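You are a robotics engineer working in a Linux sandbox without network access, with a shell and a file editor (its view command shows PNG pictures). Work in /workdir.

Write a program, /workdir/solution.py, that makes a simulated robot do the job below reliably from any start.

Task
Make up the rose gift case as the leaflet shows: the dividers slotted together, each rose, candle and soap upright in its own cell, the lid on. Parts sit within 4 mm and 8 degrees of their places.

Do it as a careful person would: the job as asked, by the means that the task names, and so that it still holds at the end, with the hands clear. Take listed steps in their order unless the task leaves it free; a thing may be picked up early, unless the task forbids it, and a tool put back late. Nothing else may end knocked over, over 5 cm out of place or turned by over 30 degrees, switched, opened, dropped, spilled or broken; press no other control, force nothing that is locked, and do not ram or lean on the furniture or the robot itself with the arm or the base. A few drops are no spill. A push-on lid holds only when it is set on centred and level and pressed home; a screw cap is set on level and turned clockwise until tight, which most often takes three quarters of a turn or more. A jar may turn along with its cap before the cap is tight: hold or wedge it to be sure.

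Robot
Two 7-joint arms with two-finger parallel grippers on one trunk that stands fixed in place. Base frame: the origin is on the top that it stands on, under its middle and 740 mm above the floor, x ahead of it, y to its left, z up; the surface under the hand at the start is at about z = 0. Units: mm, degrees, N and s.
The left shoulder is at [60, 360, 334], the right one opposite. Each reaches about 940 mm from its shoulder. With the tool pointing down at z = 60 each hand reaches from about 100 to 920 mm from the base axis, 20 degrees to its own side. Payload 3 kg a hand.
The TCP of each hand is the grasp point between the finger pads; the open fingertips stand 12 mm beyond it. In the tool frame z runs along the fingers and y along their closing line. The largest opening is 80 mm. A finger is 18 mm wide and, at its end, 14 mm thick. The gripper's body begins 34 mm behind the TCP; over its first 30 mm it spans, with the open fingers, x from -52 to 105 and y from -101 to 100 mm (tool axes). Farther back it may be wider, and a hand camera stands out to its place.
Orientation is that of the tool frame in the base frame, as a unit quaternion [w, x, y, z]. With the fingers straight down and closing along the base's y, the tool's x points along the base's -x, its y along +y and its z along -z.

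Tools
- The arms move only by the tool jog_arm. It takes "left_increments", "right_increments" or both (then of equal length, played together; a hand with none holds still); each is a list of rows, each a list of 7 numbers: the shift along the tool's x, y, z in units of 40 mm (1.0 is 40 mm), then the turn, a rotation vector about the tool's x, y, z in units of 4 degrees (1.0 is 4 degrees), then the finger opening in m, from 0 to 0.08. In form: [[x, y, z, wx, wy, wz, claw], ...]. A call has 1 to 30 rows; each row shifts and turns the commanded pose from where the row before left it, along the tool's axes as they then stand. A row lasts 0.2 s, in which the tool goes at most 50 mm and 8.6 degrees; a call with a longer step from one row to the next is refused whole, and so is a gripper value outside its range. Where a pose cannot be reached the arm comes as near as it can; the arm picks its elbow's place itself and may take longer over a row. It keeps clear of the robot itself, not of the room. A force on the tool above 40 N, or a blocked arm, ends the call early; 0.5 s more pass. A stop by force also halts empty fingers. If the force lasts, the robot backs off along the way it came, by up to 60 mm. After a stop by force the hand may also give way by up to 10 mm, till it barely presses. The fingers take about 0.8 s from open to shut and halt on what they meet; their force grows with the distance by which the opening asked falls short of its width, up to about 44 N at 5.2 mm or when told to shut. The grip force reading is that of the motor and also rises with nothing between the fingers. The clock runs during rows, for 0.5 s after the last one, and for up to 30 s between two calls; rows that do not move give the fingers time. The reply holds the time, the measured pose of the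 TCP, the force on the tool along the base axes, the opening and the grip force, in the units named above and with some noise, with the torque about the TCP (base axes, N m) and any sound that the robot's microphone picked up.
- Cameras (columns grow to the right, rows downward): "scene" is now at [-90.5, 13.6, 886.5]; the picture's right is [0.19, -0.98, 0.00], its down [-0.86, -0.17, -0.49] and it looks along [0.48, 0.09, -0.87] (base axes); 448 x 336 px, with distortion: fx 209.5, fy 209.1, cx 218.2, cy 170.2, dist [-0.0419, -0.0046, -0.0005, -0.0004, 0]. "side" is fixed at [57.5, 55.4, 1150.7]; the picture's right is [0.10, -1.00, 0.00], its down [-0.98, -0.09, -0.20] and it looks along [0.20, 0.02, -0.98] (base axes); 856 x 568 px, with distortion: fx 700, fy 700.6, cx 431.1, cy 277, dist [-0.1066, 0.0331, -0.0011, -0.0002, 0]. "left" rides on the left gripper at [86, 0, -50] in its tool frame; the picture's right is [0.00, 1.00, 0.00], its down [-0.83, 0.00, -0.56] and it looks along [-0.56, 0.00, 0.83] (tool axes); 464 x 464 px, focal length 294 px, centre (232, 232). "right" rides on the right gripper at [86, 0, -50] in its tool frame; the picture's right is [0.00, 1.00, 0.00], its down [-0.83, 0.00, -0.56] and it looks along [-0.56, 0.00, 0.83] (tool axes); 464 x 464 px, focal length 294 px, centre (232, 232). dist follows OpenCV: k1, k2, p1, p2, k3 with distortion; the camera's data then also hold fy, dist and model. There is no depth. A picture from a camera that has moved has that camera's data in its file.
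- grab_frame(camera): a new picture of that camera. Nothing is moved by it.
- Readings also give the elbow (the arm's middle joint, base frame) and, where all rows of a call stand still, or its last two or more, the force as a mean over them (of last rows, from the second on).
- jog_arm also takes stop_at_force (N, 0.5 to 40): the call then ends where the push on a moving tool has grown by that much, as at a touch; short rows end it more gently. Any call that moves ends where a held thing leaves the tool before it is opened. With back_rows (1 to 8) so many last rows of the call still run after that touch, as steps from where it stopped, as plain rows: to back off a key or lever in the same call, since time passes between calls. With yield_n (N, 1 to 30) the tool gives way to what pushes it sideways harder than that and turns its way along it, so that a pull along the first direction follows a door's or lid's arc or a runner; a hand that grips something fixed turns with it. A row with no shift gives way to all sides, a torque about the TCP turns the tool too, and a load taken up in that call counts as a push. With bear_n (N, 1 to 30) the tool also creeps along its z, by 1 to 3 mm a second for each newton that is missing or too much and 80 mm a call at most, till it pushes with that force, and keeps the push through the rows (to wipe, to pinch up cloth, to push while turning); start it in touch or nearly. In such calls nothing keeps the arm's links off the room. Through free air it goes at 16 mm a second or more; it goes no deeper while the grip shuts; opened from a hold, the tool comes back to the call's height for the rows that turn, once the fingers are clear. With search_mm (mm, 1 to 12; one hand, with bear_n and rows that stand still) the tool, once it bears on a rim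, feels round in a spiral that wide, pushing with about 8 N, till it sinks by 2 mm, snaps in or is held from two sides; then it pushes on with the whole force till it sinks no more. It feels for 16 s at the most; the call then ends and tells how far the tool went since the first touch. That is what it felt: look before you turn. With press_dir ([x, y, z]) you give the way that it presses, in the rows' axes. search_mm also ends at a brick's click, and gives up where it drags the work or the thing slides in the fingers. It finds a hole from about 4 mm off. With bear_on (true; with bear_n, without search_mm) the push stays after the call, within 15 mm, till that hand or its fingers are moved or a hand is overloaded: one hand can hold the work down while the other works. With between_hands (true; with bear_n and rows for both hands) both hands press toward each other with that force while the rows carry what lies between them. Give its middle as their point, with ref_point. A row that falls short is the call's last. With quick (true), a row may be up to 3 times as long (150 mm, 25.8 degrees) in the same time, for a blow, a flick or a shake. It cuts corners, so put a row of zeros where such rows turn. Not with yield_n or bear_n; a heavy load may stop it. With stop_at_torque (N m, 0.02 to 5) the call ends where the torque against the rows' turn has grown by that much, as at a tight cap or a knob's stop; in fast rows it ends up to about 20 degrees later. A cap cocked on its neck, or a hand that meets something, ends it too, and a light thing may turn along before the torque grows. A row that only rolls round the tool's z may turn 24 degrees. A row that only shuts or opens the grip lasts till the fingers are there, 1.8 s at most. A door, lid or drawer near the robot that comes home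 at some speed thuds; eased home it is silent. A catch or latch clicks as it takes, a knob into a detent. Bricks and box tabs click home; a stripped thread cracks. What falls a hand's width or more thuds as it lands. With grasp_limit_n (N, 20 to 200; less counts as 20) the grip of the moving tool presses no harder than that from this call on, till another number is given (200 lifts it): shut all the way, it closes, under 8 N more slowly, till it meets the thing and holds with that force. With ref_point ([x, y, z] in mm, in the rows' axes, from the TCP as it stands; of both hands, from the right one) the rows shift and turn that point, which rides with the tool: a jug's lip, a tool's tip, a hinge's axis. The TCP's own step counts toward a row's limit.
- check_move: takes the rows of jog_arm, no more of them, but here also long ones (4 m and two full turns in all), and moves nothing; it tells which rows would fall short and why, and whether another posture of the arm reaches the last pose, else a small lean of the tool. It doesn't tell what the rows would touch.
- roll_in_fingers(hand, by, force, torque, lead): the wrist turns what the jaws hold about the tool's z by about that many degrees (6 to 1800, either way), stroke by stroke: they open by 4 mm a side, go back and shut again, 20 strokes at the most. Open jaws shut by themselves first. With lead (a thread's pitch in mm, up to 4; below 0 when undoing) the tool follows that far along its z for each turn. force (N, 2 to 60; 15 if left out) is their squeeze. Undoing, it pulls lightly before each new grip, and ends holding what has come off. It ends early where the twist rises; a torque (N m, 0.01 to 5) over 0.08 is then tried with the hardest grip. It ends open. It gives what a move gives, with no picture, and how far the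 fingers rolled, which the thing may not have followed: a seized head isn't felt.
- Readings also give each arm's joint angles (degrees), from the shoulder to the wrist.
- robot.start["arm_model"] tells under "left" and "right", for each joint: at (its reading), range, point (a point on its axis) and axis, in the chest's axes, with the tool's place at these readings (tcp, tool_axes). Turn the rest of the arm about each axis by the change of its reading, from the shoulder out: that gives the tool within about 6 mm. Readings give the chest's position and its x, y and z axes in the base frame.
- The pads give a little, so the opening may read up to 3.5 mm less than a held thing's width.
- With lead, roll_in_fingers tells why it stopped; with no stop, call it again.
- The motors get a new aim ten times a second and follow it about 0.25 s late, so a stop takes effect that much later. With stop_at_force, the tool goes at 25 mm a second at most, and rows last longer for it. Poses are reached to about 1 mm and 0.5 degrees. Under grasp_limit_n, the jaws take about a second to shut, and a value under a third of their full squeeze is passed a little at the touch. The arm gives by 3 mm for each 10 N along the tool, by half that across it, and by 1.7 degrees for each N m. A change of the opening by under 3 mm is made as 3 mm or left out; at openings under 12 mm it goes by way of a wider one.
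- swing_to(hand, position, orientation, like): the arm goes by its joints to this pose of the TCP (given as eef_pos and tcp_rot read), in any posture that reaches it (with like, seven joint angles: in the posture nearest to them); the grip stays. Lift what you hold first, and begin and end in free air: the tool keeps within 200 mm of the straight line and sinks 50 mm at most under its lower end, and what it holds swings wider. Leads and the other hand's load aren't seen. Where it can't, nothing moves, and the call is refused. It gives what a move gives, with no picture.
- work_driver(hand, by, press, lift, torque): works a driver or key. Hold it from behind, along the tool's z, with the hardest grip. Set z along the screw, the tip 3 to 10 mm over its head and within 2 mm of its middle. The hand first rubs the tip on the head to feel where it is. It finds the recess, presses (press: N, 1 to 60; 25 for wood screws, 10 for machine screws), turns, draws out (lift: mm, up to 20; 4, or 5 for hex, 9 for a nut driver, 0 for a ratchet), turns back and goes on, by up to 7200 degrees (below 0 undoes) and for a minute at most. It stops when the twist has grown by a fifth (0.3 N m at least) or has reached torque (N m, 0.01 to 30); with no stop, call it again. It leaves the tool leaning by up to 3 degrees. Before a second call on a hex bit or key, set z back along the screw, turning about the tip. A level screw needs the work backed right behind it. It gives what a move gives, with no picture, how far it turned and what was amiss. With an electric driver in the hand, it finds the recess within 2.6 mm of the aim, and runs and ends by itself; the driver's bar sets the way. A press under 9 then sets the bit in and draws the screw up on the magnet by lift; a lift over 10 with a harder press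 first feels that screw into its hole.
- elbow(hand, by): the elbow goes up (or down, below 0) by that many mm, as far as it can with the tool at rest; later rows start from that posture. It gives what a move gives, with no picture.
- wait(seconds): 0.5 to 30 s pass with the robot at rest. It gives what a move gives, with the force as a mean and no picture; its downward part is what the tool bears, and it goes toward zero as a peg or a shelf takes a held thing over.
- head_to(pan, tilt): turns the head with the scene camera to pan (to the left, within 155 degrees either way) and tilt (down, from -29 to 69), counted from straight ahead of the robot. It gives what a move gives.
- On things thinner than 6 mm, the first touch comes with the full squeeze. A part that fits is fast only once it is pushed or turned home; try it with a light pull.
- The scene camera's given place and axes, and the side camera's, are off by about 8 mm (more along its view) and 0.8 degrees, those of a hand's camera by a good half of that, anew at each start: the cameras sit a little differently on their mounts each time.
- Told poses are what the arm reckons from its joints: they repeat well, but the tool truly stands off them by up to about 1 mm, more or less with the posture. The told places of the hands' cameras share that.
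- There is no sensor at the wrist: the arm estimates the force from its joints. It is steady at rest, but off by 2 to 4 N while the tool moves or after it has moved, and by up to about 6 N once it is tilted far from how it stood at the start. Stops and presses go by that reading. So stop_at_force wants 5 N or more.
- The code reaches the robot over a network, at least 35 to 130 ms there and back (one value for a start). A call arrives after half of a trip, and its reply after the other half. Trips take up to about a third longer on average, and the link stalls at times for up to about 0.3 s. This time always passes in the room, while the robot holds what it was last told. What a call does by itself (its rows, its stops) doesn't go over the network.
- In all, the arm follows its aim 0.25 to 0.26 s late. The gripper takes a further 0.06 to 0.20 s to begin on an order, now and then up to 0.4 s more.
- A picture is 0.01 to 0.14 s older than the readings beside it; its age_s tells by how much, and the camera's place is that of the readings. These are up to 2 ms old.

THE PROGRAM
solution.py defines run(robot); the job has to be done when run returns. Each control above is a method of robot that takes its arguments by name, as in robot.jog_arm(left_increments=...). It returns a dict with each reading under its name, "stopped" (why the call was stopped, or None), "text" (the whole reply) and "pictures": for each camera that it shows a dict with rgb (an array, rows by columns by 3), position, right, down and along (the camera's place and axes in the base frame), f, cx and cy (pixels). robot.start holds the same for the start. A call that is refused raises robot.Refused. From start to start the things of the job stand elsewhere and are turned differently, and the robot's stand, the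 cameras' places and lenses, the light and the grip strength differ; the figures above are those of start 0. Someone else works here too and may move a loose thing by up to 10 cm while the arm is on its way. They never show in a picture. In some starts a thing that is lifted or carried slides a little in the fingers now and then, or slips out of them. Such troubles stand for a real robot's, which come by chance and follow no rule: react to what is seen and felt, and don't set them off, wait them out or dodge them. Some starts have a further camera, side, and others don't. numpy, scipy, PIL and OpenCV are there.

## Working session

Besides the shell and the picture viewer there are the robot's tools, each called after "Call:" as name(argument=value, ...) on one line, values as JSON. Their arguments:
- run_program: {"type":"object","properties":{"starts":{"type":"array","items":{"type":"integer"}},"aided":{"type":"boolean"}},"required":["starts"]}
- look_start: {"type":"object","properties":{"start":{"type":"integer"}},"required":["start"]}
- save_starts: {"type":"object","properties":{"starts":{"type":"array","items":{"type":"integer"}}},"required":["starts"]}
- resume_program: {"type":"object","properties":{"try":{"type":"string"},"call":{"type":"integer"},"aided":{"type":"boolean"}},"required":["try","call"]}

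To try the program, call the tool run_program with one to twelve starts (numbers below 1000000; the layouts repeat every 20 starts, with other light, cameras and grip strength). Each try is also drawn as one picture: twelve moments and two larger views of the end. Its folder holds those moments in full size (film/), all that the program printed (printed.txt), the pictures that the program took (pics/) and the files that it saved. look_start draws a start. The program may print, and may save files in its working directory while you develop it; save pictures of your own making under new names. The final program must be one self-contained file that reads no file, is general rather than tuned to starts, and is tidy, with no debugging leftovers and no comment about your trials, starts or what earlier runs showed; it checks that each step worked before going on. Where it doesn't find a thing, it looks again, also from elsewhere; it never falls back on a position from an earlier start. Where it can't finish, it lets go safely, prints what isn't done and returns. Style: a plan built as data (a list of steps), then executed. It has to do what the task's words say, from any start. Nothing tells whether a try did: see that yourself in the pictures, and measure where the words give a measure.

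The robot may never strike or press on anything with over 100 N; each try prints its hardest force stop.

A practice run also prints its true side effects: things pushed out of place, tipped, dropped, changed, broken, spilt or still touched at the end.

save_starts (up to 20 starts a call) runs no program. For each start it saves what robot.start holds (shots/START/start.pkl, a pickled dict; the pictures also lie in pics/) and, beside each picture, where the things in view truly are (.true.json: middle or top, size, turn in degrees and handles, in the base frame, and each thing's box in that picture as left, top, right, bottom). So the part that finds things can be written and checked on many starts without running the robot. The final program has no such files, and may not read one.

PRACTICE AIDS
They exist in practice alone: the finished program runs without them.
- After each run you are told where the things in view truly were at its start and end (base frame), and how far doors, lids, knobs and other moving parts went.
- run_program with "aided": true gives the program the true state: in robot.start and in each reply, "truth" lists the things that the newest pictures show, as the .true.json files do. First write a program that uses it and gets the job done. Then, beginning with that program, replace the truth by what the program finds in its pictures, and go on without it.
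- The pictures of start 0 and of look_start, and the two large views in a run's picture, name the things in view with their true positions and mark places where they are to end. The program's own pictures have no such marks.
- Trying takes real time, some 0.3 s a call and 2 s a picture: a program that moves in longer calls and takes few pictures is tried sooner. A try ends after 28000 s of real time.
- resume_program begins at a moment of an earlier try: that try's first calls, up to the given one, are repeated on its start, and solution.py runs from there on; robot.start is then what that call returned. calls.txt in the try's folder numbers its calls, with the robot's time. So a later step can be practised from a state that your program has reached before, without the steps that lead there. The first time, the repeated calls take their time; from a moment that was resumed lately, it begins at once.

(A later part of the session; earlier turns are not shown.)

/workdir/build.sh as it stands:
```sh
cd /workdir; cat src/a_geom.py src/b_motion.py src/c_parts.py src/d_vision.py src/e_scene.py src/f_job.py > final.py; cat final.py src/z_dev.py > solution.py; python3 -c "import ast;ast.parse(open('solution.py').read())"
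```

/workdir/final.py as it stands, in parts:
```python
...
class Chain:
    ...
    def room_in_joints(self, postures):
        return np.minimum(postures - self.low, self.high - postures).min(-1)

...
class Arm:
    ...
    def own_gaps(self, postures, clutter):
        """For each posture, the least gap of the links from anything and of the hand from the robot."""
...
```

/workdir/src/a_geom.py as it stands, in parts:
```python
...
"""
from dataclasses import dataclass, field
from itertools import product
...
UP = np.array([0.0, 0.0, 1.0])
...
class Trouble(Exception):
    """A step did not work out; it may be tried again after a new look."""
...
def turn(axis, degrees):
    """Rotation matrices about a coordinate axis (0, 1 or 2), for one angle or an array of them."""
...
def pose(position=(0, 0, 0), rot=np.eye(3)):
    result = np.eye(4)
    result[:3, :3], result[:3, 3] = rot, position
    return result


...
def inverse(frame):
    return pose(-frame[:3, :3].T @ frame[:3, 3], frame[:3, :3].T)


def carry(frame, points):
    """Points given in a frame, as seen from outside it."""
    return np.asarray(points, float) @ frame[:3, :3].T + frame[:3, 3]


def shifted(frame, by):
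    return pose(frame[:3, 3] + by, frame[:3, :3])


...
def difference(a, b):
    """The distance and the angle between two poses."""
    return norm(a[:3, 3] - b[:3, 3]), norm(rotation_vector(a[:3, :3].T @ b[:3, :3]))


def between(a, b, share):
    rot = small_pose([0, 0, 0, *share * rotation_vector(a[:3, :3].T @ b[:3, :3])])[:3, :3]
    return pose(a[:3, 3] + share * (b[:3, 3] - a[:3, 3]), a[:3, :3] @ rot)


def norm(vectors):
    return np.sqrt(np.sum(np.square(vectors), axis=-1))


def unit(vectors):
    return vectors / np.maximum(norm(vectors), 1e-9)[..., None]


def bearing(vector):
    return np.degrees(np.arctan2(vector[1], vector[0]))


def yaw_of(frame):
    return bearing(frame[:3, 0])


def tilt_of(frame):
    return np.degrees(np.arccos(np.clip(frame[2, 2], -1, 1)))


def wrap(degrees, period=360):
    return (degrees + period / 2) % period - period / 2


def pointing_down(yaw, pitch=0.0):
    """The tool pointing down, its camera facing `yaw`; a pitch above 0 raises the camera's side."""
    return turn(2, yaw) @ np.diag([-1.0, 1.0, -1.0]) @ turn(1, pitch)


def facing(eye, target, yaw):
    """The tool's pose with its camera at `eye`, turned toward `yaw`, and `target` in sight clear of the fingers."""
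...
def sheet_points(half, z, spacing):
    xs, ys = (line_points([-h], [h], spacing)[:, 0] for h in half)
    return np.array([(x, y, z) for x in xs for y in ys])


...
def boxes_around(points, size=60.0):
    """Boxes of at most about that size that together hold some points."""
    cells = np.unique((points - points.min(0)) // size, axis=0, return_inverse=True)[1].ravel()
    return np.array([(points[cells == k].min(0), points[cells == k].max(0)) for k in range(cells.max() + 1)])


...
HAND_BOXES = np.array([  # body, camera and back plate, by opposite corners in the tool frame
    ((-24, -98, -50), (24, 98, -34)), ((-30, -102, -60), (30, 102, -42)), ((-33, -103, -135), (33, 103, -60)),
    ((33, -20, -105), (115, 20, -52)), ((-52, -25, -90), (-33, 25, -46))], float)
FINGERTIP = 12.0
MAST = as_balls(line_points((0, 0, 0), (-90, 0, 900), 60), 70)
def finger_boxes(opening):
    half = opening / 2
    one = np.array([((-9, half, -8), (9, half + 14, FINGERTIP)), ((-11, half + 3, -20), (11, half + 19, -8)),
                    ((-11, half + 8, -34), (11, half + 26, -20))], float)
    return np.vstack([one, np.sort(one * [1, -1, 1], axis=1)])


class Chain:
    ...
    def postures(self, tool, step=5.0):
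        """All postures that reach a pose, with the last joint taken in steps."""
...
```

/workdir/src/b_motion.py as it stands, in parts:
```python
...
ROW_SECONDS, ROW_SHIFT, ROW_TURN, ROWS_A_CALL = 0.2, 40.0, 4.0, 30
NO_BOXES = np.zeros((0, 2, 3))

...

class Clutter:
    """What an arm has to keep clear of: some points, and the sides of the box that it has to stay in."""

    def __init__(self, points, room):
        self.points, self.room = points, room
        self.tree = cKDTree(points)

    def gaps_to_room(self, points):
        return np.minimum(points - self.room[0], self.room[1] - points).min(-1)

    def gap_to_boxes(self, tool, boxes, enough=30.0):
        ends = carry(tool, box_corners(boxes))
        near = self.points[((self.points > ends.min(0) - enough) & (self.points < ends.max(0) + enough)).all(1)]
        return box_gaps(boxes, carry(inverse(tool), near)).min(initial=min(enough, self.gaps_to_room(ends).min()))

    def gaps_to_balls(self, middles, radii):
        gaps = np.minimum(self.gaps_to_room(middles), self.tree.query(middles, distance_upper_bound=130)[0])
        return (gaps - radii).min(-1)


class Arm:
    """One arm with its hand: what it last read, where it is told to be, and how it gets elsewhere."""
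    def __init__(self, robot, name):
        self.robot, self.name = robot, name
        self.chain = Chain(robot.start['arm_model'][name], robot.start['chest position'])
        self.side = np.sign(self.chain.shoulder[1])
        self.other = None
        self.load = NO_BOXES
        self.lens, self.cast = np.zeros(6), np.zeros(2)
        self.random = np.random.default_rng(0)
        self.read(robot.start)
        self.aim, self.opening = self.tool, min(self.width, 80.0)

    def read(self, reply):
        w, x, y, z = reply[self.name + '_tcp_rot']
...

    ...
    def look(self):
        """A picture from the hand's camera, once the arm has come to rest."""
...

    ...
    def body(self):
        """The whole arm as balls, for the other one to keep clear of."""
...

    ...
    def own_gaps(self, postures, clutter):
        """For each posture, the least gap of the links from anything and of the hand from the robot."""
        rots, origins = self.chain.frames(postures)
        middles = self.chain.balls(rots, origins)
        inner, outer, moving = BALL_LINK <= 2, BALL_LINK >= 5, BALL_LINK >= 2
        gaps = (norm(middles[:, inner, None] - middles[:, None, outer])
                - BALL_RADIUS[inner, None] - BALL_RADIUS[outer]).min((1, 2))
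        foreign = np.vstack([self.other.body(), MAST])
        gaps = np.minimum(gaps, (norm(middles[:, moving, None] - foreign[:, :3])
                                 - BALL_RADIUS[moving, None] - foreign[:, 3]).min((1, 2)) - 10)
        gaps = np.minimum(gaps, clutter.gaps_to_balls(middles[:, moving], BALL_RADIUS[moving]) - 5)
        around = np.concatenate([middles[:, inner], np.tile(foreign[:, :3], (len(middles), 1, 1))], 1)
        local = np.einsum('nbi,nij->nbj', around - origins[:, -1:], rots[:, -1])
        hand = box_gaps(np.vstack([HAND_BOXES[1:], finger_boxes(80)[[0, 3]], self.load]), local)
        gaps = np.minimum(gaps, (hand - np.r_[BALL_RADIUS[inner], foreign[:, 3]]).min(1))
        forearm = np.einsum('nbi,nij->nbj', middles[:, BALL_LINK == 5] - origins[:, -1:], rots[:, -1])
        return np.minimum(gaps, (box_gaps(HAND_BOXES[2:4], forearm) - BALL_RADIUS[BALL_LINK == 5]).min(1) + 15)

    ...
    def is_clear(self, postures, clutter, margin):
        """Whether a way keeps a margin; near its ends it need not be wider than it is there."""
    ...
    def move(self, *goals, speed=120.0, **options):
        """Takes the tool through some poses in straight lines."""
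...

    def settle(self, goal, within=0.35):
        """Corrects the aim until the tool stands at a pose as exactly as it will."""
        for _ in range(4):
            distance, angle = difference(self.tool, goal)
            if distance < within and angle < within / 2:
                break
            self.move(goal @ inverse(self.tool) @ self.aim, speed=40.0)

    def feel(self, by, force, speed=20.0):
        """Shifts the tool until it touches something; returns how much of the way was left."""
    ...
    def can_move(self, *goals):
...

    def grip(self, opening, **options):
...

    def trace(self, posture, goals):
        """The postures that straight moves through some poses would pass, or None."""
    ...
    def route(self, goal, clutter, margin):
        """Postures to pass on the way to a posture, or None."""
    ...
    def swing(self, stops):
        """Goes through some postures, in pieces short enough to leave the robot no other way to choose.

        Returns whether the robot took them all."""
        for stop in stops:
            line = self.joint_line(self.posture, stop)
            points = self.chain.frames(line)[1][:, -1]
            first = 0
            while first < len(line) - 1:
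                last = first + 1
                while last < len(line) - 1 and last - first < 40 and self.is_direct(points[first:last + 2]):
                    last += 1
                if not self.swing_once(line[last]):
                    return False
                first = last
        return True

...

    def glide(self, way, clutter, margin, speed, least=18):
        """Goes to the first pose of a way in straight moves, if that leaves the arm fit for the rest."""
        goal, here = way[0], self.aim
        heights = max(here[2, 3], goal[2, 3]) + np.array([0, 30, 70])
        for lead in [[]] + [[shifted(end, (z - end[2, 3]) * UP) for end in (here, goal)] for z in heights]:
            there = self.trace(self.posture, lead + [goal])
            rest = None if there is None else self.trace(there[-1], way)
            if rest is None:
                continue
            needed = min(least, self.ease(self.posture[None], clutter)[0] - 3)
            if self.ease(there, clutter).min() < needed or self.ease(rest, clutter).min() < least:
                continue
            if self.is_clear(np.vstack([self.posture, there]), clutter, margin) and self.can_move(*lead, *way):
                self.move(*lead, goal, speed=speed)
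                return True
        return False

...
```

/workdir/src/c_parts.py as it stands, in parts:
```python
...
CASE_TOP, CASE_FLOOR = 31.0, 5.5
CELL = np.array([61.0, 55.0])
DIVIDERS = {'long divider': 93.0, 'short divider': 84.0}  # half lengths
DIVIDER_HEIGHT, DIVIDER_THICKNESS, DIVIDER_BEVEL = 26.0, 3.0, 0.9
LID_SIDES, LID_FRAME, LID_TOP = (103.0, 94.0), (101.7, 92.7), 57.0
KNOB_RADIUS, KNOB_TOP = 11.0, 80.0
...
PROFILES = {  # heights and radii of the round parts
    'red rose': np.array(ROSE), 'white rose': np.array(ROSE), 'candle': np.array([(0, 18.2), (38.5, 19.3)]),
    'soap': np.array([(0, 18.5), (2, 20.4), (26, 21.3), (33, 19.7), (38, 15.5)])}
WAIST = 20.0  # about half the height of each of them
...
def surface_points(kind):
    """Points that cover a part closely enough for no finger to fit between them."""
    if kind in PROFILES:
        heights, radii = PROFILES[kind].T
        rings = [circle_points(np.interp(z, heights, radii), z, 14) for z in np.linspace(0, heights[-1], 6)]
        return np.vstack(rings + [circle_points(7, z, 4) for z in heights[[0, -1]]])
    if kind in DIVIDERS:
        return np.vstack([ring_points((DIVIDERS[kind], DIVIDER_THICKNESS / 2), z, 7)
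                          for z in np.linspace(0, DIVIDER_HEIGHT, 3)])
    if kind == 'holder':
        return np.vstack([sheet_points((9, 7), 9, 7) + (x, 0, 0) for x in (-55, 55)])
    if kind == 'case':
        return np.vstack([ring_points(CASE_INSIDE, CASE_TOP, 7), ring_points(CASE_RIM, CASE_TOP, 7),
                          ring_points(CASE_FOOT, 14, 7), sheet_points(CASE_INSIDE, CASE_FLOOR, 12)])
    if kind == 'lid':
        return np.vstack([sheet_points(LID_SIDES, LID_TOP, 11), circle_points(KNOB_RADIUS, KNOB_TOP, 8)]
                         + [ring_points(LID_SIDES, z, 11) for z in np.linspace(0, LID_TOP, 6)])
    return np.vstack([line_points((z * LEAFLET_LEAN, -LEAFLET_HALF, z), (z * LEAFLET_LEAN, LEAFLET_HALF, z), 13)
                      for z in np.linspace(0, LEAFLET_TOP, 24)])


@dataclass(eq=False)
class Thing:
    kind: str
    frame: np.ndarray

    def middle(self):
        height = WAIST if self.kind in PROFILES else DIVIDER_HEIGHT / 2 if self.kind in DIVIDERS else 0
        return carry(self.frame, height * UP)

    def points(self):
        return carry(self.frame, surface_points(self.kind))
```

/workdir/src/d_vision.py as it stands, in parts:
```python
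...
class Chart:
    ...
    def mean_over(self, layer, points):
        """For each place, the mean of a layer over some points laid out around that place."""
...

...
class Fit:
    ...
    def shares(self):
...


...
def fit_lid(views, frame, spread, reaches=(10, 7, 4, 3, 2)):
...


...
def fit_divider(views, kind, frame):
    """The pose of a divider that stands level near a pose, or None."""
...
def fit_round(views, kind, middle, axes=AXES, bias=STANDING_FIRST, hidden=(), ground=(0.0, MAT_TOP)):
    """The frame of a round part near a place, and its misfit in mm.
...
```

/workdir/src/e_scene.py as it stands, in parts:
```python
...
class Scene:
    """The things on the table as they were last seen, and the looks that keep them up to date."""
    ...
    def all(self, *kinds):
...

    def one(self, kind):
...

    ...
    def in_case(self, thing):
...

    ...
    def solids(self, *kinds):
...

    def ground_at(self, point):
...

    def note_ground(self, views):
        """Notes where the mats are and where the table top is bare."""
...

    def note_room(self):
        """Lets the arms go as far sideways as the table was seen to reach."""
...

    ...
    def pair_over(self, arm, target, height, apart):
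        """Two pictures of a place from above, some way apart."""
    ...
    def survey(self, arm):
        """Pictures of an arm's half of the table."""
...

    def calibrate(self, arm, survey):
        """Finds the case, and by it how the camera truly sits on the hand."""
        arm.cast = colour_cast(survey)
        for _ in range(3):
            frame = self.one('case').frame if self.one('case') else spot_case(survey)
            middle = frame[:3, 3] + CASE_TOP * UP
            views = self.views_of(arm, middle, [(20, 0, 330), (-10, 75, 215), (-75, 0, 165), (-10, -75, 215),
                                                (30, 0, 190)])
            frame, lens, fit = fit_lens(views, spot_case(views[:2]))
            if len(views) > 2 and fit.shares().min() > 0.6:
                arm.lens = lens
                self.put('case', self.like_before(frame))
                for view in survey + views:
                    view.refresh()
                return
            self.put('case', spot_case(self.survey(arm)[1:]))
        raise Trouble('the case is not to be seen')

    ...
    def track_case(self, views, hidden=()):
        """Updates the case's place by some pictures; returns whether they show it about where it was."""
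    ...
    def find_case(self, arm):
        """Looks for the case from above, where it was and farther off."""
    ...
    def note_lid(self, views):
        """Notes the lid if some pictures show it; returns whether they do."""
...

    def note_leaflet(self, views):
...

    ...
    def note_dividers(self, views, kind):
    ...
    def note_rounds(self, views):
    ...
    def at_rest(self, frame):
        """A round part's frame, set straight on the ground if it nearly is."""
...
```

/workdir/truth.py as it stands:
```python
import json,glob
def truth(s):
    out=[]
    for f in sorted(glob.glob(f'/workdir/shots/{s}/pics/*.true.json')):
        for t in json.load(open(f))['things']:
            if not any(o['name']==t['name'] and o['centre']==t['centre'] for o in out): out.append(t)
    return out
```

View /workdir/start0/pics/000_side.png

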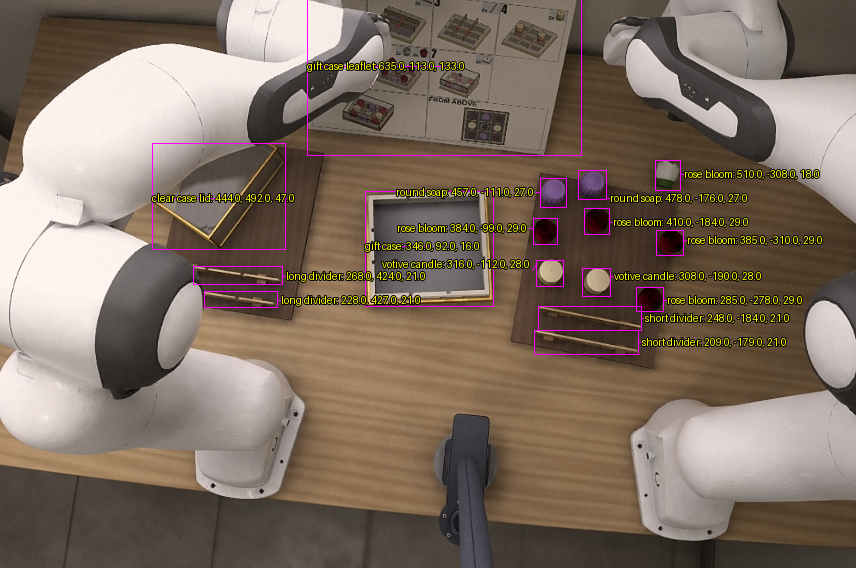

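```bash
cd /workdir && python3 - <<'E'
import re
s=open('src/b_motion.py').read()
s=s.replace("""        self.other = None
""","""        self.neighbour = NO_BALLS  # the other arm, where it rests
""")
s=s.replace("NO_BOXES = np.zeros((0, 2, 3))","NO_BOXES, NO_BALLS = np.zeros((0, 2, 3)), np.zeros((0, 4))")
s=s.replace("np.vstack([self.other.body(), MAST])","np.vstack([self.neighbour, MAST])")
s=s.replace("def settle(self, goal, within=0.35):","def settle(self, goal, within=0.45):").replace("        for _ in range(4):\n            distance, angle = difference(self.tool, goal)","        for _ in range(3):\n            distance, angle = difference(self.tool, goal)")
s=s.replace("""            first = 0
            while first < len(line) - 1:""","""            first = 0
            while first < len(line) - 1 and np.abs(line[-1] - line[first]).max() > 1:""")
a=s.index("    def glide(self")
s=s[:a]+'''    def glides(self, posture, way, clutter, margin):
        """Clear routes in straight moves from a posture to a way and through it: their ease and their stops."""
        here, goal = self.chain.tool(posture), way[0]
        heights = max(here[2, 3], goal[2, 3]) + np.array([0, 30, 70])
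        leads = [[]] + [[shifted(end, (z - end[2, 3]) * UP) for end in (here, goal)] for z in heights]
        leads.append([self.clear_of_shoulder(between(here, goal, 0.5), heights[1])])
        present = self.ease(posture[None], clutter)[0]
        for lead in leads:
            there = self.trace(posture, lead + [goal])
            rest = None if there is None else self.trace(there[-1], way)
            if rest is not None and self.is_clear(np.vstack([posture, there]), clutter, margin):
                on_the_way, at_the_end = self.ease(there, clutter).min(), self.ease(rest, clutter).min()
                yield at_the_end if on_the_way > present - 3 else min(on_the_way, at_the_end), lead

    def clear_of_shoulder(self, tool, z):
        """A pose moved to a height, and outward to where the arm is not folded."""
        outward = (tool[:3, 3] - self.chain.shoulder) * (1, 1, 0)
        return shifted(tool, unit(outward) * max(380 - norm(outward), 0) + (z - tool[2, 3]) * UP)

    def glide(self, way, clutter, margin, least):
        """Goes to the first pose of a way in straight moves, if that leaves the arm fit for the rest."""
        for ease, lead in self.glides(self.posture, way, clutter, margin):
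            if ease >= least and self.can_move(*lead, *way):
                self.move(*lead, way[0], speed=130 if len(self.load) else 200)
                return True
        return False

    def reach(self, way, clutter, margin=15.0):
        """Goes to the first of some poses, in a posture from which the rest can follow in straight moves."""
        for _ in range(2):
            distance, angle = difference(self.aim, way[0])
            if len(self.load) or distance < 250 and angle < 50:
                if self.glide(way, clutter, margin, least=5 if len(self.load) else 18):
                    return
            for _, posture in self.stances(way, clutter):
                stops = self.route(posture, clutter, margin)
                if stops and self.swing(stops) and (len(way) == 1 or self.can_move(*way)):
                    return
            if self.glide(way, clutter, margin, least=1):
                return
            if not self.glide([self.clear_of_shoulder(self.aim, self.aim[2, 3] + 60)], clutter, margin, least=-10):
                break
        raise Trouble(f'the {self.name} arm finds no way to {way[-1][:3, 3].round()}')

    def rank(self, options, clutter, count=5):
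        """The first few of some options that the arm can follow, scored anew, with the postures to begin in."""
        ranked = []
        for option in options:
            stances = self.stances(option.way, clutter)
            if stances:
                ranked.append(replace(option, score=option.score + stances[0][0], posture=stances[0][1]))
            if len(ranked) == count:
                break
        return best_first(ranked)

    def rank_onward(self, posture, options, clutter, count=4):
        """As `rank`, but favouring what straight moves from a posture lead to."""
        ranked = []
        for option in self.rank(options, clutter, count):
            ease = next(self.glides(posture, option.way, clutter, 10), (-1,))[0]
            ranked.append(replace(option, score=option.score + (ease if ease > 5 else -40)))
        return best_first(ranked)

    def go_look(self, eye, target, clutter):
        """A picture of a place from some point, with the hand turned any way that is easy."""
        ahead = bearing(np.subtract(target, self.chain.shoulder))
        yaws = sorted(ahead + np.arange(-180, 180, 30), key=lambda yaw: abs(wrap(yaw - ahead))
                      + 0.5 * abs(wrap(yaw - bearing(-self.tool[:3, 0]))))
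        options = [Option(0, [facing(eye, target, yaw)]) for yaw in yaws]
        for option in self.rank(clutter.let_through(options, self.width, 18), clutter, count=3):
            try:
                self.reach(option.way, clutter)
            except Stopped:
                raise
            except Trouble:
                continue
            return self.look()
        return None
'''
s=s.replace('''class Clutter:''','''@dataclass
class Option:
    """One way to do something: poses to pass in straight moves, and how good that is."""
    score: float
    way: list
    thing: object = None  # what is picked up there,
    hold: np.ndarray = None  # the tool's pose in that thing's frame,
    spin: float = 0.0  # and by how much the thing is turned on its place
    posture: np.ndarray = None


def best_first(options):
    return sorted(options, key=lambda option: -option.score)


class Clutter:''')
s=s.replace('''    def gaps_to_balls(''','''    def let_through(self, options, opening, gap):
        """Those options that leave the hand a gap, the best first; more room counts in their favour."""
        boxes, passed = np.vstack([HAND_BOXES, finger_boxes(opening)]), []
        for option in options:
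            room = min(self.gap_to_boxes(tool, boxes) for tool in option.way)
            if room >= gap:
                passed.append(replace(option, score=option.score + 2 * min(room, 10)))
        return best_first(passed)

    def gaps_to_balls(''')
open('src/b_motion.py','w').write(s)
s=open('src/a_geom.py').read()
s=s.replace("from dataclasses import dataclass, field","from dataclasses import dataclass, replace")
open('src/a_geom.py','w').write(s)
E
cat > src/f_job.py <<'E'


# ---------------------------------------------------------------- the plan

@dataclass(frozen=True)
class Step:
    """One part and its place in the case, in cells from the middle."""
    kind: str
    cell: tuple = (0, 0)

    def __str__(self):
        return self.kind if self.kind == 'lid' else f'{self.kind} at {self.cell}'

    def frame(self, case):
        z = LID_SEAT if self.kind == 'lid' else CASE_FLOOR
        return case.frame @ pose([*CELL * self.cell, z], turn(2, 90 * (self.kind == 'short divider')))


LID_SEAT = 12.0
PLAN = [
    Step('long divider', (0, 0.5)), Step('long divider', (0, -0.5)),
    Step('short divider', (0.5, 0)), Step('short divider', (-0.5, 0)),
    Step('candle', (1, 0)), Step('candle', (-1, 0)),
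    Step('soap', (0, 1)), Step('soap', (0, -1)),
    Step('white rose', (0, 0)),
    Step('red rose', (1, 1)), Step('red rose', (1, -1)), Step('red rose', (-1, 1)), Step('red rose', (-1, -1)),
    Step('lid'),
]


# ---------------------------------------------------------------- ways to hold the parts

ROUND_GRIP = CASE_TOP + 1.5 + FINGERTIP - CASE_FLOOR  # the height of the grip at which the fingers clear the dividers
HOVER = 58.0
OPENINGS = {'long divider': 14, 'short divider': 14, 'lid': 44, **dict.fromkeys(PROFILES, 56)}


def over(tool, height=HOVER):
    """The way straight down to a pose."""
    return [shifted(tool, height * UP), tool]


def toward(tool, distance=HOVER):
    """The way along the fingers to a pose."""
    return [shifted(tool, -distance * unit(tool[:3, 2] - 0.5 * UP)), tool]


def divider_picks(thing):
    """Holds between a divider's slots, above its holders, and if possible with one of its ends in sight."""
    half, picks = DIVIDERS[thing.kind], []
    offsets = (18, 45, 60, 72, 0, -45) if thing.kind == 'long divider' else (12, 45, 55, 66, -12, -50)
    for (rank, offset), depth, flip, pitch in product(enumerate(offsets), (19, 14, 10, 7), (0, 180), (0, 12, -12, 24)):
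        lowest = depth + 9 * abs(np.sin(np.radians(pitch)))
        if lowest < (14.5 if abs(abs(offset) - HOLDER_PLACE) < 24 else 21):
            height = DIVIDER_HEIGHT - depth + FINGERTIP * np.cos(np.radians(pitch))
            hold = pose(rot=turn(2, flip)) @ pose((-offset, 0, height), pointing_down(0, pitch))
            score = 1.5 * depth - 4 * rank - 0.4 * abs(pitch) - 30 * (half - offset > 85)
            picks.append(Option(score, over(thing.frame @ hold), thing, hold))
    return picks


def upright_picks(thing):
    """Holds on a round part from its top."""
    holds = [(pitch, pose((ROUND_GRIP + 0.15 * abs(pitch)) * UP, pointing_down(roll, pitch)))
             for roll, pitch in product(range(0, 360, 15), (0, 10, -10))]
    return [Option(-abs(pitch), toward(thing.frame @ hold), thing, hold) for pitch, hold in holds]


def lying_picks(thing):
    """Holds on a lying round part with the fingers level, leaning toward its top."""
    level = bearing(-thing.frame[2, :3])
    holds = [(pitch, pose(30 * UP, pointing_down(level + flip, pitch)))
             for pitch, flip in product(range(-70, 75, 5), (0, 180))]
    return [Option(-0.5 * abs(pitch - 45), toward(thing.frame @ hold), thing, hold)
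            for pitch, hold in holds if (thing.frame @ hold)[2, 2] < -0.5]


def lid_picks(thing):
    holds = [pose((LID_TOP + 2.5 + FINGERTIP) * UP, pointing_down(roll)) for roll in range(0, 360, 45)]
    return [Option(0, over(thing.frame @ hold), thing, hold) for hold in holds]


def squared(hold, kind):
    """A hold as it is once the fingers have shut and drawn the part to their middle."""
    if kind in DIVIDERS:
        square = Rotation.align_vectors([(0, np.sign(hold[1, 1]), 0)], [hold[:3, 1]])[0].as_matrix()
        return pose(hold[:3, 3] * (1, 0, 1), square @ hold[:3, :3])
    return hold @ pose((0, -(hold[:3, 3] * (1, 1, 0)) @ hold[:3, 1], 0))


# ---------------------------------------------------------------- doing it

class Job:
    def __init__(self, robot):
        self.arms = [Arm(robot, name) for name in ('right', 'left')]
        self.scene = Scene()
        self.arm = None  # the one that works; the other one rests
        self.held = None  # the thing in its hand, and the tool's pose in that thing's frame

    def other(self, arm):
        return self.arms[arm is self.arms[0]]

    def use(self, arm):
        """Makes one arm the working one, with the other out of its way."""
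        if arm is not self.arm:
            self.rest(self.other(arm))
            self.arm = arm
        return arm

    def rest(self, arm):
        arm.reach([pose((400, arm.side * 470, 560), pointing_down(arm.side * 20))], self.scene.clutter())
        self.other(arm).neighbour = arm.body()

    def looker(self, point):
        """The arm that is best placed to look at a point."""
        return self.use(min(self.arms, key=lambda arm: abs(norm((point - arm.chain.shoulder)[:2]) - 470)
                            - 130 * (arm is self.arm)))

    def prepare(self):
        scene, surveys = self.scene, []
        for arm in self.arms:
            arm.move(shifted(arm.aim, [min(0, 520 - arm.aim[0, 3]), 0, max(0, 330 - arm.aim[2, 3])]), speed=200)
            self.other(arm).neighbour = arm.body()
        for arm in self.arms[::-1]:
            surveys.append(scene.survey(self.use(arm)))
            scene.calibrate(arm, surveys[-1])
            scene.note_ground(surveys[-1])
        left, right = surveys
        scene.note_room()
        scene.note_leaflet(left + right)
        scene.note_lid(left[:2])
        scene.note_dividers(left[:2], 'long divider')
        scene.note_dividers(right[:2], 'short divider')
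        scene.note_rounds(right[:2])

    # ---- what all parts share

    def loose(self, *kinds):
        return [thing for thing in self.scene.all(*kinds) if not self.scene.in_case(thing)]

    def places(self, step, hold):
        """The ways to set a part that is held so."""
        spins = (0, 180)
        if step.kind in PROFILES:
            spins = [side * bearing(CELL) + flip - bearing(-hold[:3, 0]) for side in (1, -1) for flip in spins]
        place, height = step.frame(self.scene.one('case')), 45 if step.kind in DIVIDERS else 62
        options = [Option(0, over(place @ pose(rot=turn(2, spin)) @ hold, height), spin=spin) for spin in spins]
        clutter = self.scene.clutter(*self.scene.all(*DIVIDERS) * (step.kind in PROFILES))
        return clutter.let_through(options, 50 if step.kind in PROFILES else OPENINGS[step.kind], 0.5)

    def choose(self, picks, places, gap=2.5):
        """The best of some picks, for either arm, from which one of `places(hold)` can be reached."""
        fitting, ranked, clutter = [], [], self.scene.clutter()
        for thing in {pick.thing for pick in picks}:
            own = [pick for pick in picks if pick.thing is thing]
            fitting += self.scene.clutter(thing).let_through(own, OPENINGS[thing.kind], gap)
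        for arm in self.arms:
            def awkward(pick):
                return 0.06 * abs(wrap(bearing(-pick.way[1][:3, 0]) - bearing(pick.way[1][:3, 3] - arm.chain.shoulder)))

            for pick in arm.rank(sorted(fitting, key=lambda pick: awkward(pick) - pick.score), clutter, count=6):
                onward = arm.rank_onward(pick.posture, places(pick.hold), clutter)
                if onward:
                    ranked.append((pick.score + 0.5 * onward[0].score + 6 * (arm is self.arm), arm, pick))
        if not ranked:
            raise Trouble(f'neither hand can get at the {picks[0].thing.kind}')
        LOG('choose', [(a.name[0], round(s)) for s, a, _ in ranked])
        _, arm, pick = max(ranked, key=lambda entry: entry[0])
        LOG('hold', pick.hold[:3, 3], tilt_of(pick.hold), yaw_of(pick.hold), pick.posture)
        self.use(arm)
        return pick

    def come_over(self, pick):
        self.arm.grip(OPENINGS[pick.thing.kind])
        self.arm.reach(pick.way, self.scene.clutter())
        return self.arm.look()

    def grasp(self, thing, way, force, widths):
        """Goes in along a way, shuts the fingers, and lifts the thing if they read a width between `widths`."""
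        arm, opening = self.arm, self.arm.opening
        arm.move(between(*way, 0.35))
        if arm.feel(way[1][:3, 3] - arm.aim[:3, 3], 10, speed=25) > 2:
            arm.move(way[0])
            raise Trouble(f'the fingers met something on their way to the {thing.kind}')
        arm.settle(way[1], 0.8)
        SNAP(arm, 'at grasp')
        arm.grip(0, grasp_limit_n=force)
        if not widths[0] < arm.width < widths[1]:
            arm.grip(opening)
            arm.move(way[0])
            raise Trouble(f'the fingers did not shut on the {thing.kind}')
        self.scene.things.remove(thing)
        self.note_hold(thing, squared(inverse(thing.frame) @ arm.tool, thing.kind))
        SNAP(arm, 'gripped')
        arm.move(shifted(arm.aim, 15 * UP), speed=40)
        arm.move(shifted(arm.aim, 45 * UP))
        SNAP(arm, 'lifted')

    def note_hold(self, thing, hold):
        self.held = thing, hold
        self.arm.load = boxes_around(carry(inverse(hold), surface_points(thing.kind)))

    def release(self, opening, way_out):
        arm, (thing, hold) = self.arm, self.held
        thing.frame = arm.tool @ inverse(hold)
        self.scene.things.append(thing)
        self.held, arm.load = None, NO_BOXES
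        arm.grip(opening)
        arm.move(shifted(arm.aim, way_out), speed=80)

    def hover_over(self, step):
        """Brings the held thing over its place, checking that the case is still there; returns its spin."""
        scene, arm, (_, hold) = self.scene, self.arm, self.held
        for _ in range(3):
            options = arm.rank_onward(arm.posture, self.places(step, hold), scene.clutter())
            if not options:
                raise Trouble(f'the {arm.name} hand cannot get at the place of the {step}')
            arm.reach(options[0].way, scene.clutter())
            view = arm.look()
            load = carry(arm.tool @ inverse(hold), surface_points(step.kind))
            if scene.track_case([view], [] if step.kind == 'lid' else [load]):
                return options[0].spin, view
            arm.move(shifted(arm.aim, 60 * UP))
            scene.find_case(arm)
        raise Trouble('the case does not stay in sight')

    def lower(self, step, spin, height, beyond):
        """Lowers the held thing onto its place from a height; returns how far above it that ended."""
        arm = self.arm
        tool = step.frame(self.scene.one('case')) @ pose(rot=turn(2, spin)) @ self.held[1]
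        arm.move(shifted(tool, height * UP), speed=60)
        arm.settle(shifted(tool, height * UP))
        SNAP(arm, 'low')
        arm.feel(-(height + beyond) * UP, 8, speed=14)
        LOG('lowered', arm.force, arm.tool[:3, 3] - tool[:3, 3])
        SNAP(arm, 'in')
        return arm.tool[2, 3] - tool[2, 3]

    # ---- dividers

    def set_divider(self, step):
        scene = self.scene
        middle = np.mean([thing.middle() for thing in self.loose(step.kind)], 0) + (50, 0, 0)
        views = scene.pair_over(self.looker(middle), middle, 290, 90)
        scene.note_dividers(views, step.kind)
        if step.kind == 'long divider':
            scene.note_lid(views)
        else:
            scene.note_rounds(views)
        pick = self.choose([pick for thing in self.loose(step.kind) for pick in divider_picks(thing)],
                           lambda hold: self.places(step, hold))
        thing = pick.thing
        frame = fit_divider([self.come_over(pick)], step.kind, thing.frame)
        if frame is None:
            raise Trouble(f'the {step.kind} is not where it was')
        LOG('refit', (inverse(thing.frame) @ frame)[:3, 3], yaw_of(inverse(thing.frame) @ frame))
        thing.frame = frame
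        self.grasp(thing, over(frame @ pick.hold), 200, (0.8, 4.5))
        scene.things.append(Thing('holder', frame))
        spin, view = self.hover_over(step)
        self.lower(step, spin, 30, 0)
        self.release(14, 50 * UP)
        scene.track_case(scene.pair_over(self.arm, scene.one('case').frame[:3, 3] + 30 * UP, 190, 130))

    # ---- round parts

    def set_round(self, step):
        scene = self.scene
        for _ in range(3):
            thing = min(self.loose(step.kind), key=lambda thing: tilt_of(thing.frame))
            views = scene.pair_over(self.looker(thing.middle()), thing.middle(), 270, 170)
            scene.note_rounds(views)
            scene.note_ground(views)
            thing = min(self.loose(step.kind), key=lambda other: norm(other.middle() - thing.middle()))
            if tilt_of(thing.frame) > 0:
                views = views[-1:] + scene.pair_over(self.arm, thing.middle(), 150, 170)
                frame, misfit = fit_round(views, thing.kind, thing.middle(), hidden=scene.solids('case', 'leaflet'))
                thing.frame = scene.at_rest(frame)
            LOG('round', thing.kind, thing.middle(), tilt_of(thing.frame), thing.frame[:3, 2])
            if tilt_of(thing.frame) < 35:
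                break
            self.stand_up(thing, views)
        self.take_round(self.choose(upright_picks(thing), lambda hold: self.places(step, hold)), views)
        spin, view = self.hover_over(step)
        self.lower(step, spin, 36, -0.5)
        self.release(50, 45 * UP)
        scene.track_case(scene.pair_over(self.arm, step.frame(scene.one('case'))[:3, 3] + 30 * UP, 170, 110))

    def take_round(self, pick, views):
        thing = pick.thing
        view = self.come_over(pick)
        frame, misfit = fit_round(views[-2:] + [view], thing.kind, thing.middle(), thing.frame[None, :3, 2], 0,
                                  self.scene.solids('case', 'leaflet'))
        if misfit > 2.5:
            raise Trouble(f'the {thing.kind} is not where it was')
        shift = (carry(frame, WAIST * UP) - thing.middle()) * (1, 1, 0)
        LOG('refit', shift, misfit)
        thing.frame = shifted(thing.frame, shift)
        self.grasp(thing, toward(thing.frame @ pick.hold), 20, (28, 46))

    def free_spots(self, near):
        """Level places with nothing on or near them, the nearest first."""
        scene, disc = self.scene, sheet_points((24, 24), 0, 4)
        flat = np.maximum(scene.chart.mean_over(scene.mat, disc),
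                          scene.chart.mean_over(np.float32(scene.wood > 0.5) * (1 - scene.mat), disc)) > 0.97
        spots = np.array([(*place, scene.ground_at(place)) for place in scene.chart.places[::4, ::4][flat[::4, ::4]]])
        gaps = cKDTree(np.vstack([thing.points() for thing in scene.things])[:, :2]).query(spots[:, :2])[0]
        spots = spots[(gaps > 45) & (norm(spots - near) < 330) & (spots[:, 0] < 520)]
        return spots[np.argsort(norm(spots - near))]

    def stand_up(self, thing, views):
        """Picks a lying part up and sets it on its foot at a free spot."""
        spots = self.free_spots(thing.middle())[::2][:30]

        def places(hold):
            options = [Option(-0.03 * norm(spot - thing.middle()), over(pose(spot, turn(2, yaw)) @ hold))
                       for spot in spots for yaw in range(0, 360, 45)]
            return self.scene.clutter(thing).let_through(options, 62, 4)

        self.take_round(self.choose(lying_picks(thing), places, gap=2), views)
        arm, clutter = self.arm, self.scene.clutter()
        way = arm.rank_onward(arm.posture, places(self.held[1]), clutter, count=8)[0].way
        LOG('stand up at', way[1][:3, 3], tilt_of(way[1]))
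        arm.reach(way, clutter)
        SNAP(arm, 'upright')
        arm.move(shifted(way[1], 12 * UP), speed=70)
        left = arm.feel(-13 * UP, 7, speed=12)
        LOG('left', left)
        self.release(62, -HOVER * unit(arm.tool[:3, 2] - 0.5 * UP))

    # ---- the lid

    def set_lid(self, step):
        scene = self.scene
        thing = scene.one('lid')
        views = scene.pair_over(self.looker(thing.middle()), thing.middle() + LID_TOP * UP, 260, 120)
        scene.note_lid(views)
        pick = self.choose(lid_picks(thing), lambda hold: self.places(step, hold))
        view = self.come_over(pick)
        thing.frame, fit = fit_lid(views + [view], thing.frame, [3, 3, 3, 2, 2, 3])
        LOG('lid', thing.frame[:3, 3], tilt_of(thing.frame), fit.shares())
        self.grasp(thing, over(thing.frame @ pick.hold), 200, (15, 25))
        spin, view = self.hover_over(step)
        frame, fit = fit_lid([view], view.tool @ inverse(self.held[1]), [2, 2, 2, 2, 2, 2])
        LOG('in hand', fit.values, fit.shares(), fit.met.sum())
        self.note_hold(thing, inverse(frame) @ view.tool)
        self.lower(step, spin, 26, 10)
        self.release(45, 50 * UP)
        scene.pair_over(self.arm, thing.middle() + LID_TOP * UP, 260, 150)


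def run(robot):
    job = Job(robot)
    job.prepare()
    LOG(job.scene.room[:, 1], [(thing.kind, *thing.middle().round().tolist(), round(tilt_of(thing.frame))) for thing in job.scene.things])
    for step in PLAN:
        LOG('=====', step)
        try:
            (job.set_divider if step.kind in DIVIDERS else job.set_round if step.kind in PROFILES else job.set_lid)(step)
        except Trouble as trouble:
            LOG('TROUBLE', trouble)
            print(step, trouble)
            if job.held:
                return
    job.rest(job.arm)
E
python3 - <<'E'
s=open('/workdir/src/c_parts.py').read()
s=s.replace("LID_SIDES,","HOLDER_PLACE = 55.0  # a loose divider stands in two blocks, this far from its middle\nLID_SIDES,",1).replace("for x in (-55, 55)","for x in (-HOLDER_PLACE, HOLDER_PLACE)")
open('/workdir/src/c_parts.py','w').write(s)
E
sh build.sh
cat > t_plan.py <<'E'
# offline planner test on true layouts
import pickle,sys,time
from truth import truth
def LOG(*a): print('    ',*a) if VERB else None
def SNAP(*a): pass
VERB=len(sys.argv)>2
for f in("a_geom","b_motion","c_parts","d_vision","e_scene","f_job"): exec(open(f'src/{f}.py').read())
np.set_printoptions(linewidth=200,suppress=True,precision=0)
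class R: pass
def world(s):
    r=R();r.start=pickle.load(open(f'shots/{s}/start.pkl','rb'));j=Job(r)
    for a in j.arms:
        T=pose((400,a.side*470,560),pointing_down(a.side*20));P=a.chain.postures(T);a.posture=P[np.abs(P[:,[2,4]]).sum(1).argmin()];a.tool=a.aim=T
        j.other(a).neighbour=a.body()
    j.use=lambda arm: setattr(j,'arm',arm) or arm
    j.scene.room[:,1]=-700,700
    for t in truth(s):
        n=t['name'];c=np.array(t['centre']);y=t.get('yaw',0)
        if n=='gift case': j.scene.things.append(Thing('case',pose([*c[:2],0],turn(2,y))))
        elif n=='clear case lid': j.scene.things.append(Thing('lid',pose([*c[:2],8],turn(2,y))))
        elif 'leaflet' in n: j.scene.things.append(Thing('leaflet',pose([c[0]-75,c[1],0])))
        elif 'divider' in n: j.scene.things.append(Thing(n,pose([*c[:2],8],turn(2,y))))
        elif n in('rose bloom','round soap','votive candle'):
            k={'rose bloom':'red rose','round soap':'soap','votive candle':'candle'}[n]
            j.scene.things.append(Thing(k,pose([*c[:2],8 if c[2]>24 else 0])))
    j.scene.all('red rose')[0].kind='white rose'
    return j
if __name__=='__main__':
  for s in eval(sys.argv[1]):
    j=world(s);out=[];t0=time.time()
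    for step in PLAN:
        L=j.loose(step.kind) if step.kind!='lid' else j.scene.all('lid')
        picks=[p for t in L for p in divider_picks(t)] if step.kind in DIVIDERS else upright_picks(L[0]) if step.kind in PROFILES else lid_picks(L[0])
        try: p=j.choose(picks,lambda h:j.places(step,h))
        except Trouble as e: out.append('FAIL '+str(step));continue
        e=j.arm.ease(j.arm.trace(p.posture,p.way),j.scene.clutter()).min()
        out.append(f"{j.arm.name[0]}{e:.0f}"+('F' if abs(p.posture[4])>80 else '')+(f"[{-(pose(rot=turn(2,-yaw_of(p.hold)+180))@p.hold)[0,3]:.0f},{p.hold[2,3]:.0f},{180-tilt_of(p.hold):.0f}]" if step.kind in DIVIDERS else ''))
        p.thing.frame=step.frame(j.scene.one('case'))
    print(s,*out,f'{time.time()-t0:.0f}s',flush=True)
E
python3 - <<'E'
from truth import truth
print([(t['name'],t['yaw'],t['size']) for t in truth(0) if 'divider' in t['name'] or 'lid' in t['name']])
E
(OMP_NUM_THREADS=1 python3 t_plan.py 'range(0,10)' > v/p1.txt 2>&1 &  OMP_NUM_THREADS=1 python3 t_plan.py 'range(10,20)' > v/p2.txt 2>&1; wait); cat v/p1.txt v/p2.txt
```

```text
[('long divider', -93.0, [186.0, 3.0, 26.0]), ('short divider', -96.0, [168.0, 3.0, 26.0]), ('long divider', -93.0, [186.0, 3.0, 26.0]), ('short divider', -96.0, [168.0, 3.0, 26.0]), ('clear case lid', -118.0, [206.0, 188.0, 80.0])]
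0 r17[72,24,0] r4F[18,27,24] l45[12,19,0] l45[12,19,0] l45 l45 r45 r45 l45 r45 r43 l45 r45 l45 60s
1 r22[45,31,0] r7[60,28,0] l45[12,19,0] l45[12,19,0] l45 l45 l45 l45 l45 r45 r45 l45 r35 l18 56s
2 r44[45,28,0] r42[60,31,0] l45[12,19,0] l18[45,24,0] l45 l45 l45 r45 r24F l45 l45 r31 r45 r45 38s
3 r44[18,31,0] r45[18,28,0] l33[12,19,0] l5[55,28,12] l45 l45 l45 r45 r15F l45 l45 r28 r45 r45 42s
4 r20[45,31,0] l4F[72,31,12] l40[12,19,0] l10[45,24,0] l45 l45 l45 r45 l45 l45 l45 l45 r45 r45 44s
5 r45[72,24,0] r45[60,31,0] l45[45,24,0] l10[12,19,0] l45 l45 r45 r45 r34 l45 r28 r45 r45 r45 51s
6 r37[18,19,12] r15[60,24,0] l45[12,19,0] l45[55,24,0] l45 l45 r45 r45 l45 l45 l45 r26 r45 l41 60s
7 r45[18,31,0] r44[45,31,0] l42[45,24,0] l45[55,24,0] l45 l45 l45 l45 l45 l45 l45 l45 r45 r45 57s
8 r44[18,19,0] r44[18,24,0] l36[45,24,0] l20[66,24,0] l45 l45 l45 l45 r23F l45 l45 r22 r45 r45 41s
9 r31[60,24,0] r4[18,19,12] l11[12,19,12] l42[55,24,0] l45 l45 r45 r44 l45 l45 l45 l45 r45 l24 67s
10 r45[18,31,0] r21[60,28,0] l44[12,19,0] l45[45,24,0] l45 l45 r45 r45 l45 r43 l45 l45 l45 r45 65s
11 r14[18,28,0] l6F[72,31,12] l41[12,19,0] l28[45,24,0] l45 l45 r45 FAIL soap at (0, -1) l45 l45 l45 l45 r45 l25 48s
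12 r44[72,24,0] r45[18,31,0] l45[12,19,0] l18[45,24,0] l45 l45 l45 r45 l45 l45 l45 r31 r45 r39 52s
13 r8[45,24,0] r31[72,28,12] l26[55,24,0] l14[55,28,12] l45 l45 l45 l45 l45 l45 l45 r15F l45 l18 50s
14 r43[18,19,12] r2[18,19,12] l45[12,19,0] l22[12,19,0] l45 l45 l45 l45 l45 l45 l45 l45 l45 l45 59s
15 r44[18,19,12] r24[18,19,12] l33[45,24,0] l4[66,24,0] l45 l45 l45 r45 r16F l45 l45 r25 r45 r45 49s
16 r31[72,31,0] FAIL long divider at (0, -0.5) l44[12,19,0] l45[12,19,0] l45 l45 l45 r45 l45 l45 l45 l45 r45 r45 49s
17 r39[45,31,0] r41[60,28,0] l45[12,19,0] l45[12,19,0] l45 l45 l45 l45 l45 l45 l45 l45 r45 r45 55s
18 r8[60,31,12] l18F[45,31,0] l45[12,19,12] l45[12,19,12] l45 l45 l45 r45 l45 l45 r29 l45 r40 l25 60s
19 r36[60,31,12] l20F[18,19,12] l45[12,19,0] l45[12,19,0] l45 l45 r45 r45 l45 r45 l45 l45 r45 l39 67s
```

```bash
cd /workdir && cat > t_dbg.py <<'E'
exec(open('t_plan.py').read().split("if __name__")[0])
for s in (16,0,4,11,14,9):
    j=world(s);step=PLAN[1]
    L=sorted(j.loose('long divider'),key=lambda t:t.frame[0,3]);L[1].frame=PLAN[0].frame(j.scene.one('case'))
    th=L[0];print('start',s,th.frame[:3,3],j.scene.one('lid').frame[:3,3],yaw_of(j.scene.one('lid').frame))
    fit=j.scene.clutter(th).let_through(divider_picks(th),14,2.5);cl=j.scene.clutter();print(len(fit))
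    for arm in j.arms:
        n=0
        for p in fit:
            P=arm.chain.postures(p.way[1])
            if not len(P): continue
            g=arm.own_gaps(P,cl);r=arm.chain.room_in_joints(P);k=np.minimum(np.minimum(g,45),3*(r-2)).argmax()
            if g[k]>0:
                st=arm.stances(p.way,cl);pl=j.places(step,p.hold)
                print(arm.name,round(p.score),p.way[1][:3,3],round(180-tilt_of(p.hold)),round(bearing(-p.way[1][:3,0])),'gap',round(g[k]),'room',round(r[k]),P[k],'st',[round(x[0]) for x in st],len(pl),st and [round(o.score) for o in arm.rank_onward(st[0][1],pl,cl)]);n+=1
            if n==4:break
E
python3 t_dbg.py
```

```text
start 16 [200. 296.   8.] [366. 296.   8.] 7.0
38
right 26 [202. 278.  39.] 0 96 gap 10 room 17 [-133.  -50. -147.  100.  -38.   42.    4.] st [] 2 []
right 25 [202. 278.  36.] 0 96 gap 10 room 17 [-132.  -50. -147.   99.  -38.   42.    4.] st [] 2 []
right 22 [205. 251.  39.] 0 96 gap 28 room 23 [-141.  -50. -140.  105.  -47.   43.    9.] st [-1, -3, -4, -7] 2 [97, 95]
right 21 [205. 251.  36.] 0 96 gap 29 room 16 [-134.  -46. -148.  106.  -37.   39.    4.] st [1, -2, -2, -6] 2 [97, 95]
left 26 [202. 278.  39.] 0 96 gap 10 room 8 [  22.   12.   -4.  166. -155.   -2.  -91.] st [] 2 []
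left 25 [202. 278.  36.] 0 96 gap 10 room 6 [ 38.  13.   3. 166. 158.  -2. -21.] st [] 2 []
left 22 [205. 251.  39.] 0 96 gap 35 room 10 [  33.   13.   -8.  164. -153.   -4.  -86.] st [-16] 2 [10, 10]
left 21 [205. 251.  36.] 0 96 gap 34 room 10 [  31.   13.   -6.  164. -153.   -3.  -86.] st [-15] 2 [10, 10]
start 0 [228. 427.   8.] [444. 492.   8.] -118.00000000000001
87
right 36 [227. 409.  32.] 12 87 gap 0 room 24 [-133.  -75. -131.   66.  -59.   49.   14.] st [] 2 []
right 30 [227. 409.  36.] 12 87 gap 1 room 24 [ 47.  75.  49.  67. -59.  50.  14.] st [] 2 []
right 26 [227. 409.  39.] 12 87 gap 1 room 25 [-133.  -74. -131.   67.  -59.   50.   14.] st [] 2 []
right 19 [229. 445.  35.] 24 -93 gap 6 room 10 [  42.   89.   67.   62.  -86.   47. -161.] st [-17, -20] 2 [93, 14]
left 39 [227. 409.  32.] 0 87 gap 5 room 8 [ -3.  14.   2. 166. 147.  -1. -61.] st [] 2 []
left 37 [227. 409.  27.] 0 87 gap 4 room 9 [ -32.   15.    0.  165. -149.    0. -156.] st [] 2 []
left 36 [227. 409.  32.] 12 87 gap 0 room 2 [   8.    9.  -31.  172. -130.    8. -166.] st [] 2 []
left 35 [227. 409.  36.] 0 87 gap 5 room 7 [ -31.   12.   -3.  167. -141.   -1. -166.] st [] 2 []
start 4 [206. 342.   8.] [384. 315.   8.] -99.0
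39
left 14 [217. 413.  39.] 0 -99 gap 2 room 4 [ -40.   10.    0.  170. -138.    0.   -1.] st [] 2 []
left 13 [217. 413.  36.] 0 -99 gap 2 room 5 [ -39.   11.    1.  169. -141.    0.    4.] st [] 2 []
left 5 [215. 401.  39.] 12 -99 gap 1 room 10 [ -52.   19.   11.  162. -154.   -9.   14.] st [-15, -16, -18] 2 [13, 8]
left -1 [217. 413.  39.] 12 -99 gap 10 room 9 [ -52.   19.    9.  161. -155.  -11.   14.] st [-7, -7, -15] 2 [12, 7]
start 11 [199. 340.   8.] [394. 379.   8.] 91.0
85
left 14 [215. 410.  39.] 0 -103 gap 3 room 7 [ -7.  11.   4. 167. 150.  -2. 104.] st [] 2 []
left 13 [215. 410.  36.] 0 -103 gap 3 room 4 [-11.  13.   3. 166. 160.  -2.  89.] st [] 2 []
left 3 [212. 398.  39.] 12 -103 gap 2 room 8 [ -50.   19.   11.  162. -156.  -10.   14.] st [-14, -15, -17] 2 [16, 8]
left -1 [215. 410.  39.] 12 -103 gap 12 room 10 [ -48.   19.    6.  161. -154.  -11.    9.] st [-5, -5, -11] 2 [13, 4]
start 14 [227. 374.   8.] [488. 456.   8.] -81.0
132
right 48 [230. 356.  27.] 0 98 gap 2 room 24 [-138.  -75. -125.   72.  -62.   64.    4.] st [] 2 []
right 44 [224. 392.  27.] 12 -82 gap 2 room 24 [-137.  -75. -129.   72.  -61.   48. -176.] st [] 2 []
right 44 [230. 356.  27.] 12 98 gap 3 room 10 [-126.  -58. -154.   86.  -31.   32.   -6.] st [-10, -13] 2 [88, 81]
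right 41 [230. 356.  32.] 0 98 gap 2 room 25 [ 42.  74.  55.  72. -62.  64.   4.] st [] 2 []
left 48 [224. 392.  27.] 0 -82 gap 2 room 5 [ -47.   14.   13.  169. -135.    4.   19.] st [] 2 []
left 48 [230. 356.  27.] 0 98 gap 2 room 4 [ -43.   14.   19.  170. -131.    6. -156.] st [] 2 []
left 44 [224. 392.  27.] 12 -82 gap 2 room 6 [  31.   17.  -43.  168. -136.    1.   44.] st [-20] 2 [8, 5]
left 44 [224. 392.  27.] 12 -82 gap 2 room 10 [ -65.   22.   22.  164. -150.   -3.   24.] st [-17] 2 [6, 6]
start 9 [184. 298.   8.] [386. 393.   8.] -5.0
81
right 41 [185. 280.  27.] 12 92 gap 4 room 18 [-136.  -51. -146.  106.  -52.   26.   19.] st [-5, -7, -10, -15] 2 [90, 86]
right 37 [186. 253.  32.] 0 92 gap 13 room 14 [-131.  -46. -150.  106.  -36.   37.    9.] st [] 2 []
right 36 [185. 280.  32.] 12 92 gap 4 room 52 [ 59.  44.  18. 109. -27.  19.   4.] st [-6, -8, -12, -16] 2 [97, 93]
right 33 [186. 238.  32.] 0 92 gap 18 room 13 [-131.  -44. -151.  110.  -36.   36.    9.] st [-2, -6, -9, -14] 2 [97, 91]
left 41 [185. 280.  27.] 12 92 gap 4 room 9 [ 65.  20.  -2. 165. 141.  -7.  14.] st [-15, -16, -16, -19] 2 [8, 2]
left 37 [186. 253.  32.] 0 92 gap 19 room 8 [ 52.  14.   1. 166. 156.  -1. -11.] st [] 2 []
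left 36 [185. 280.  32.] 12 92 gap 4 room 10 [  75.   21.  -38.  163. -154.   -8.  -76.] st [-14, -15, -18, -19] 2 [16, 9]
left 33 [186. 238.  32.] 0 92 gap 34 room 10 [ 53.  14.   3. 164. 154.  -2.  -6.] st [] 2 []
```

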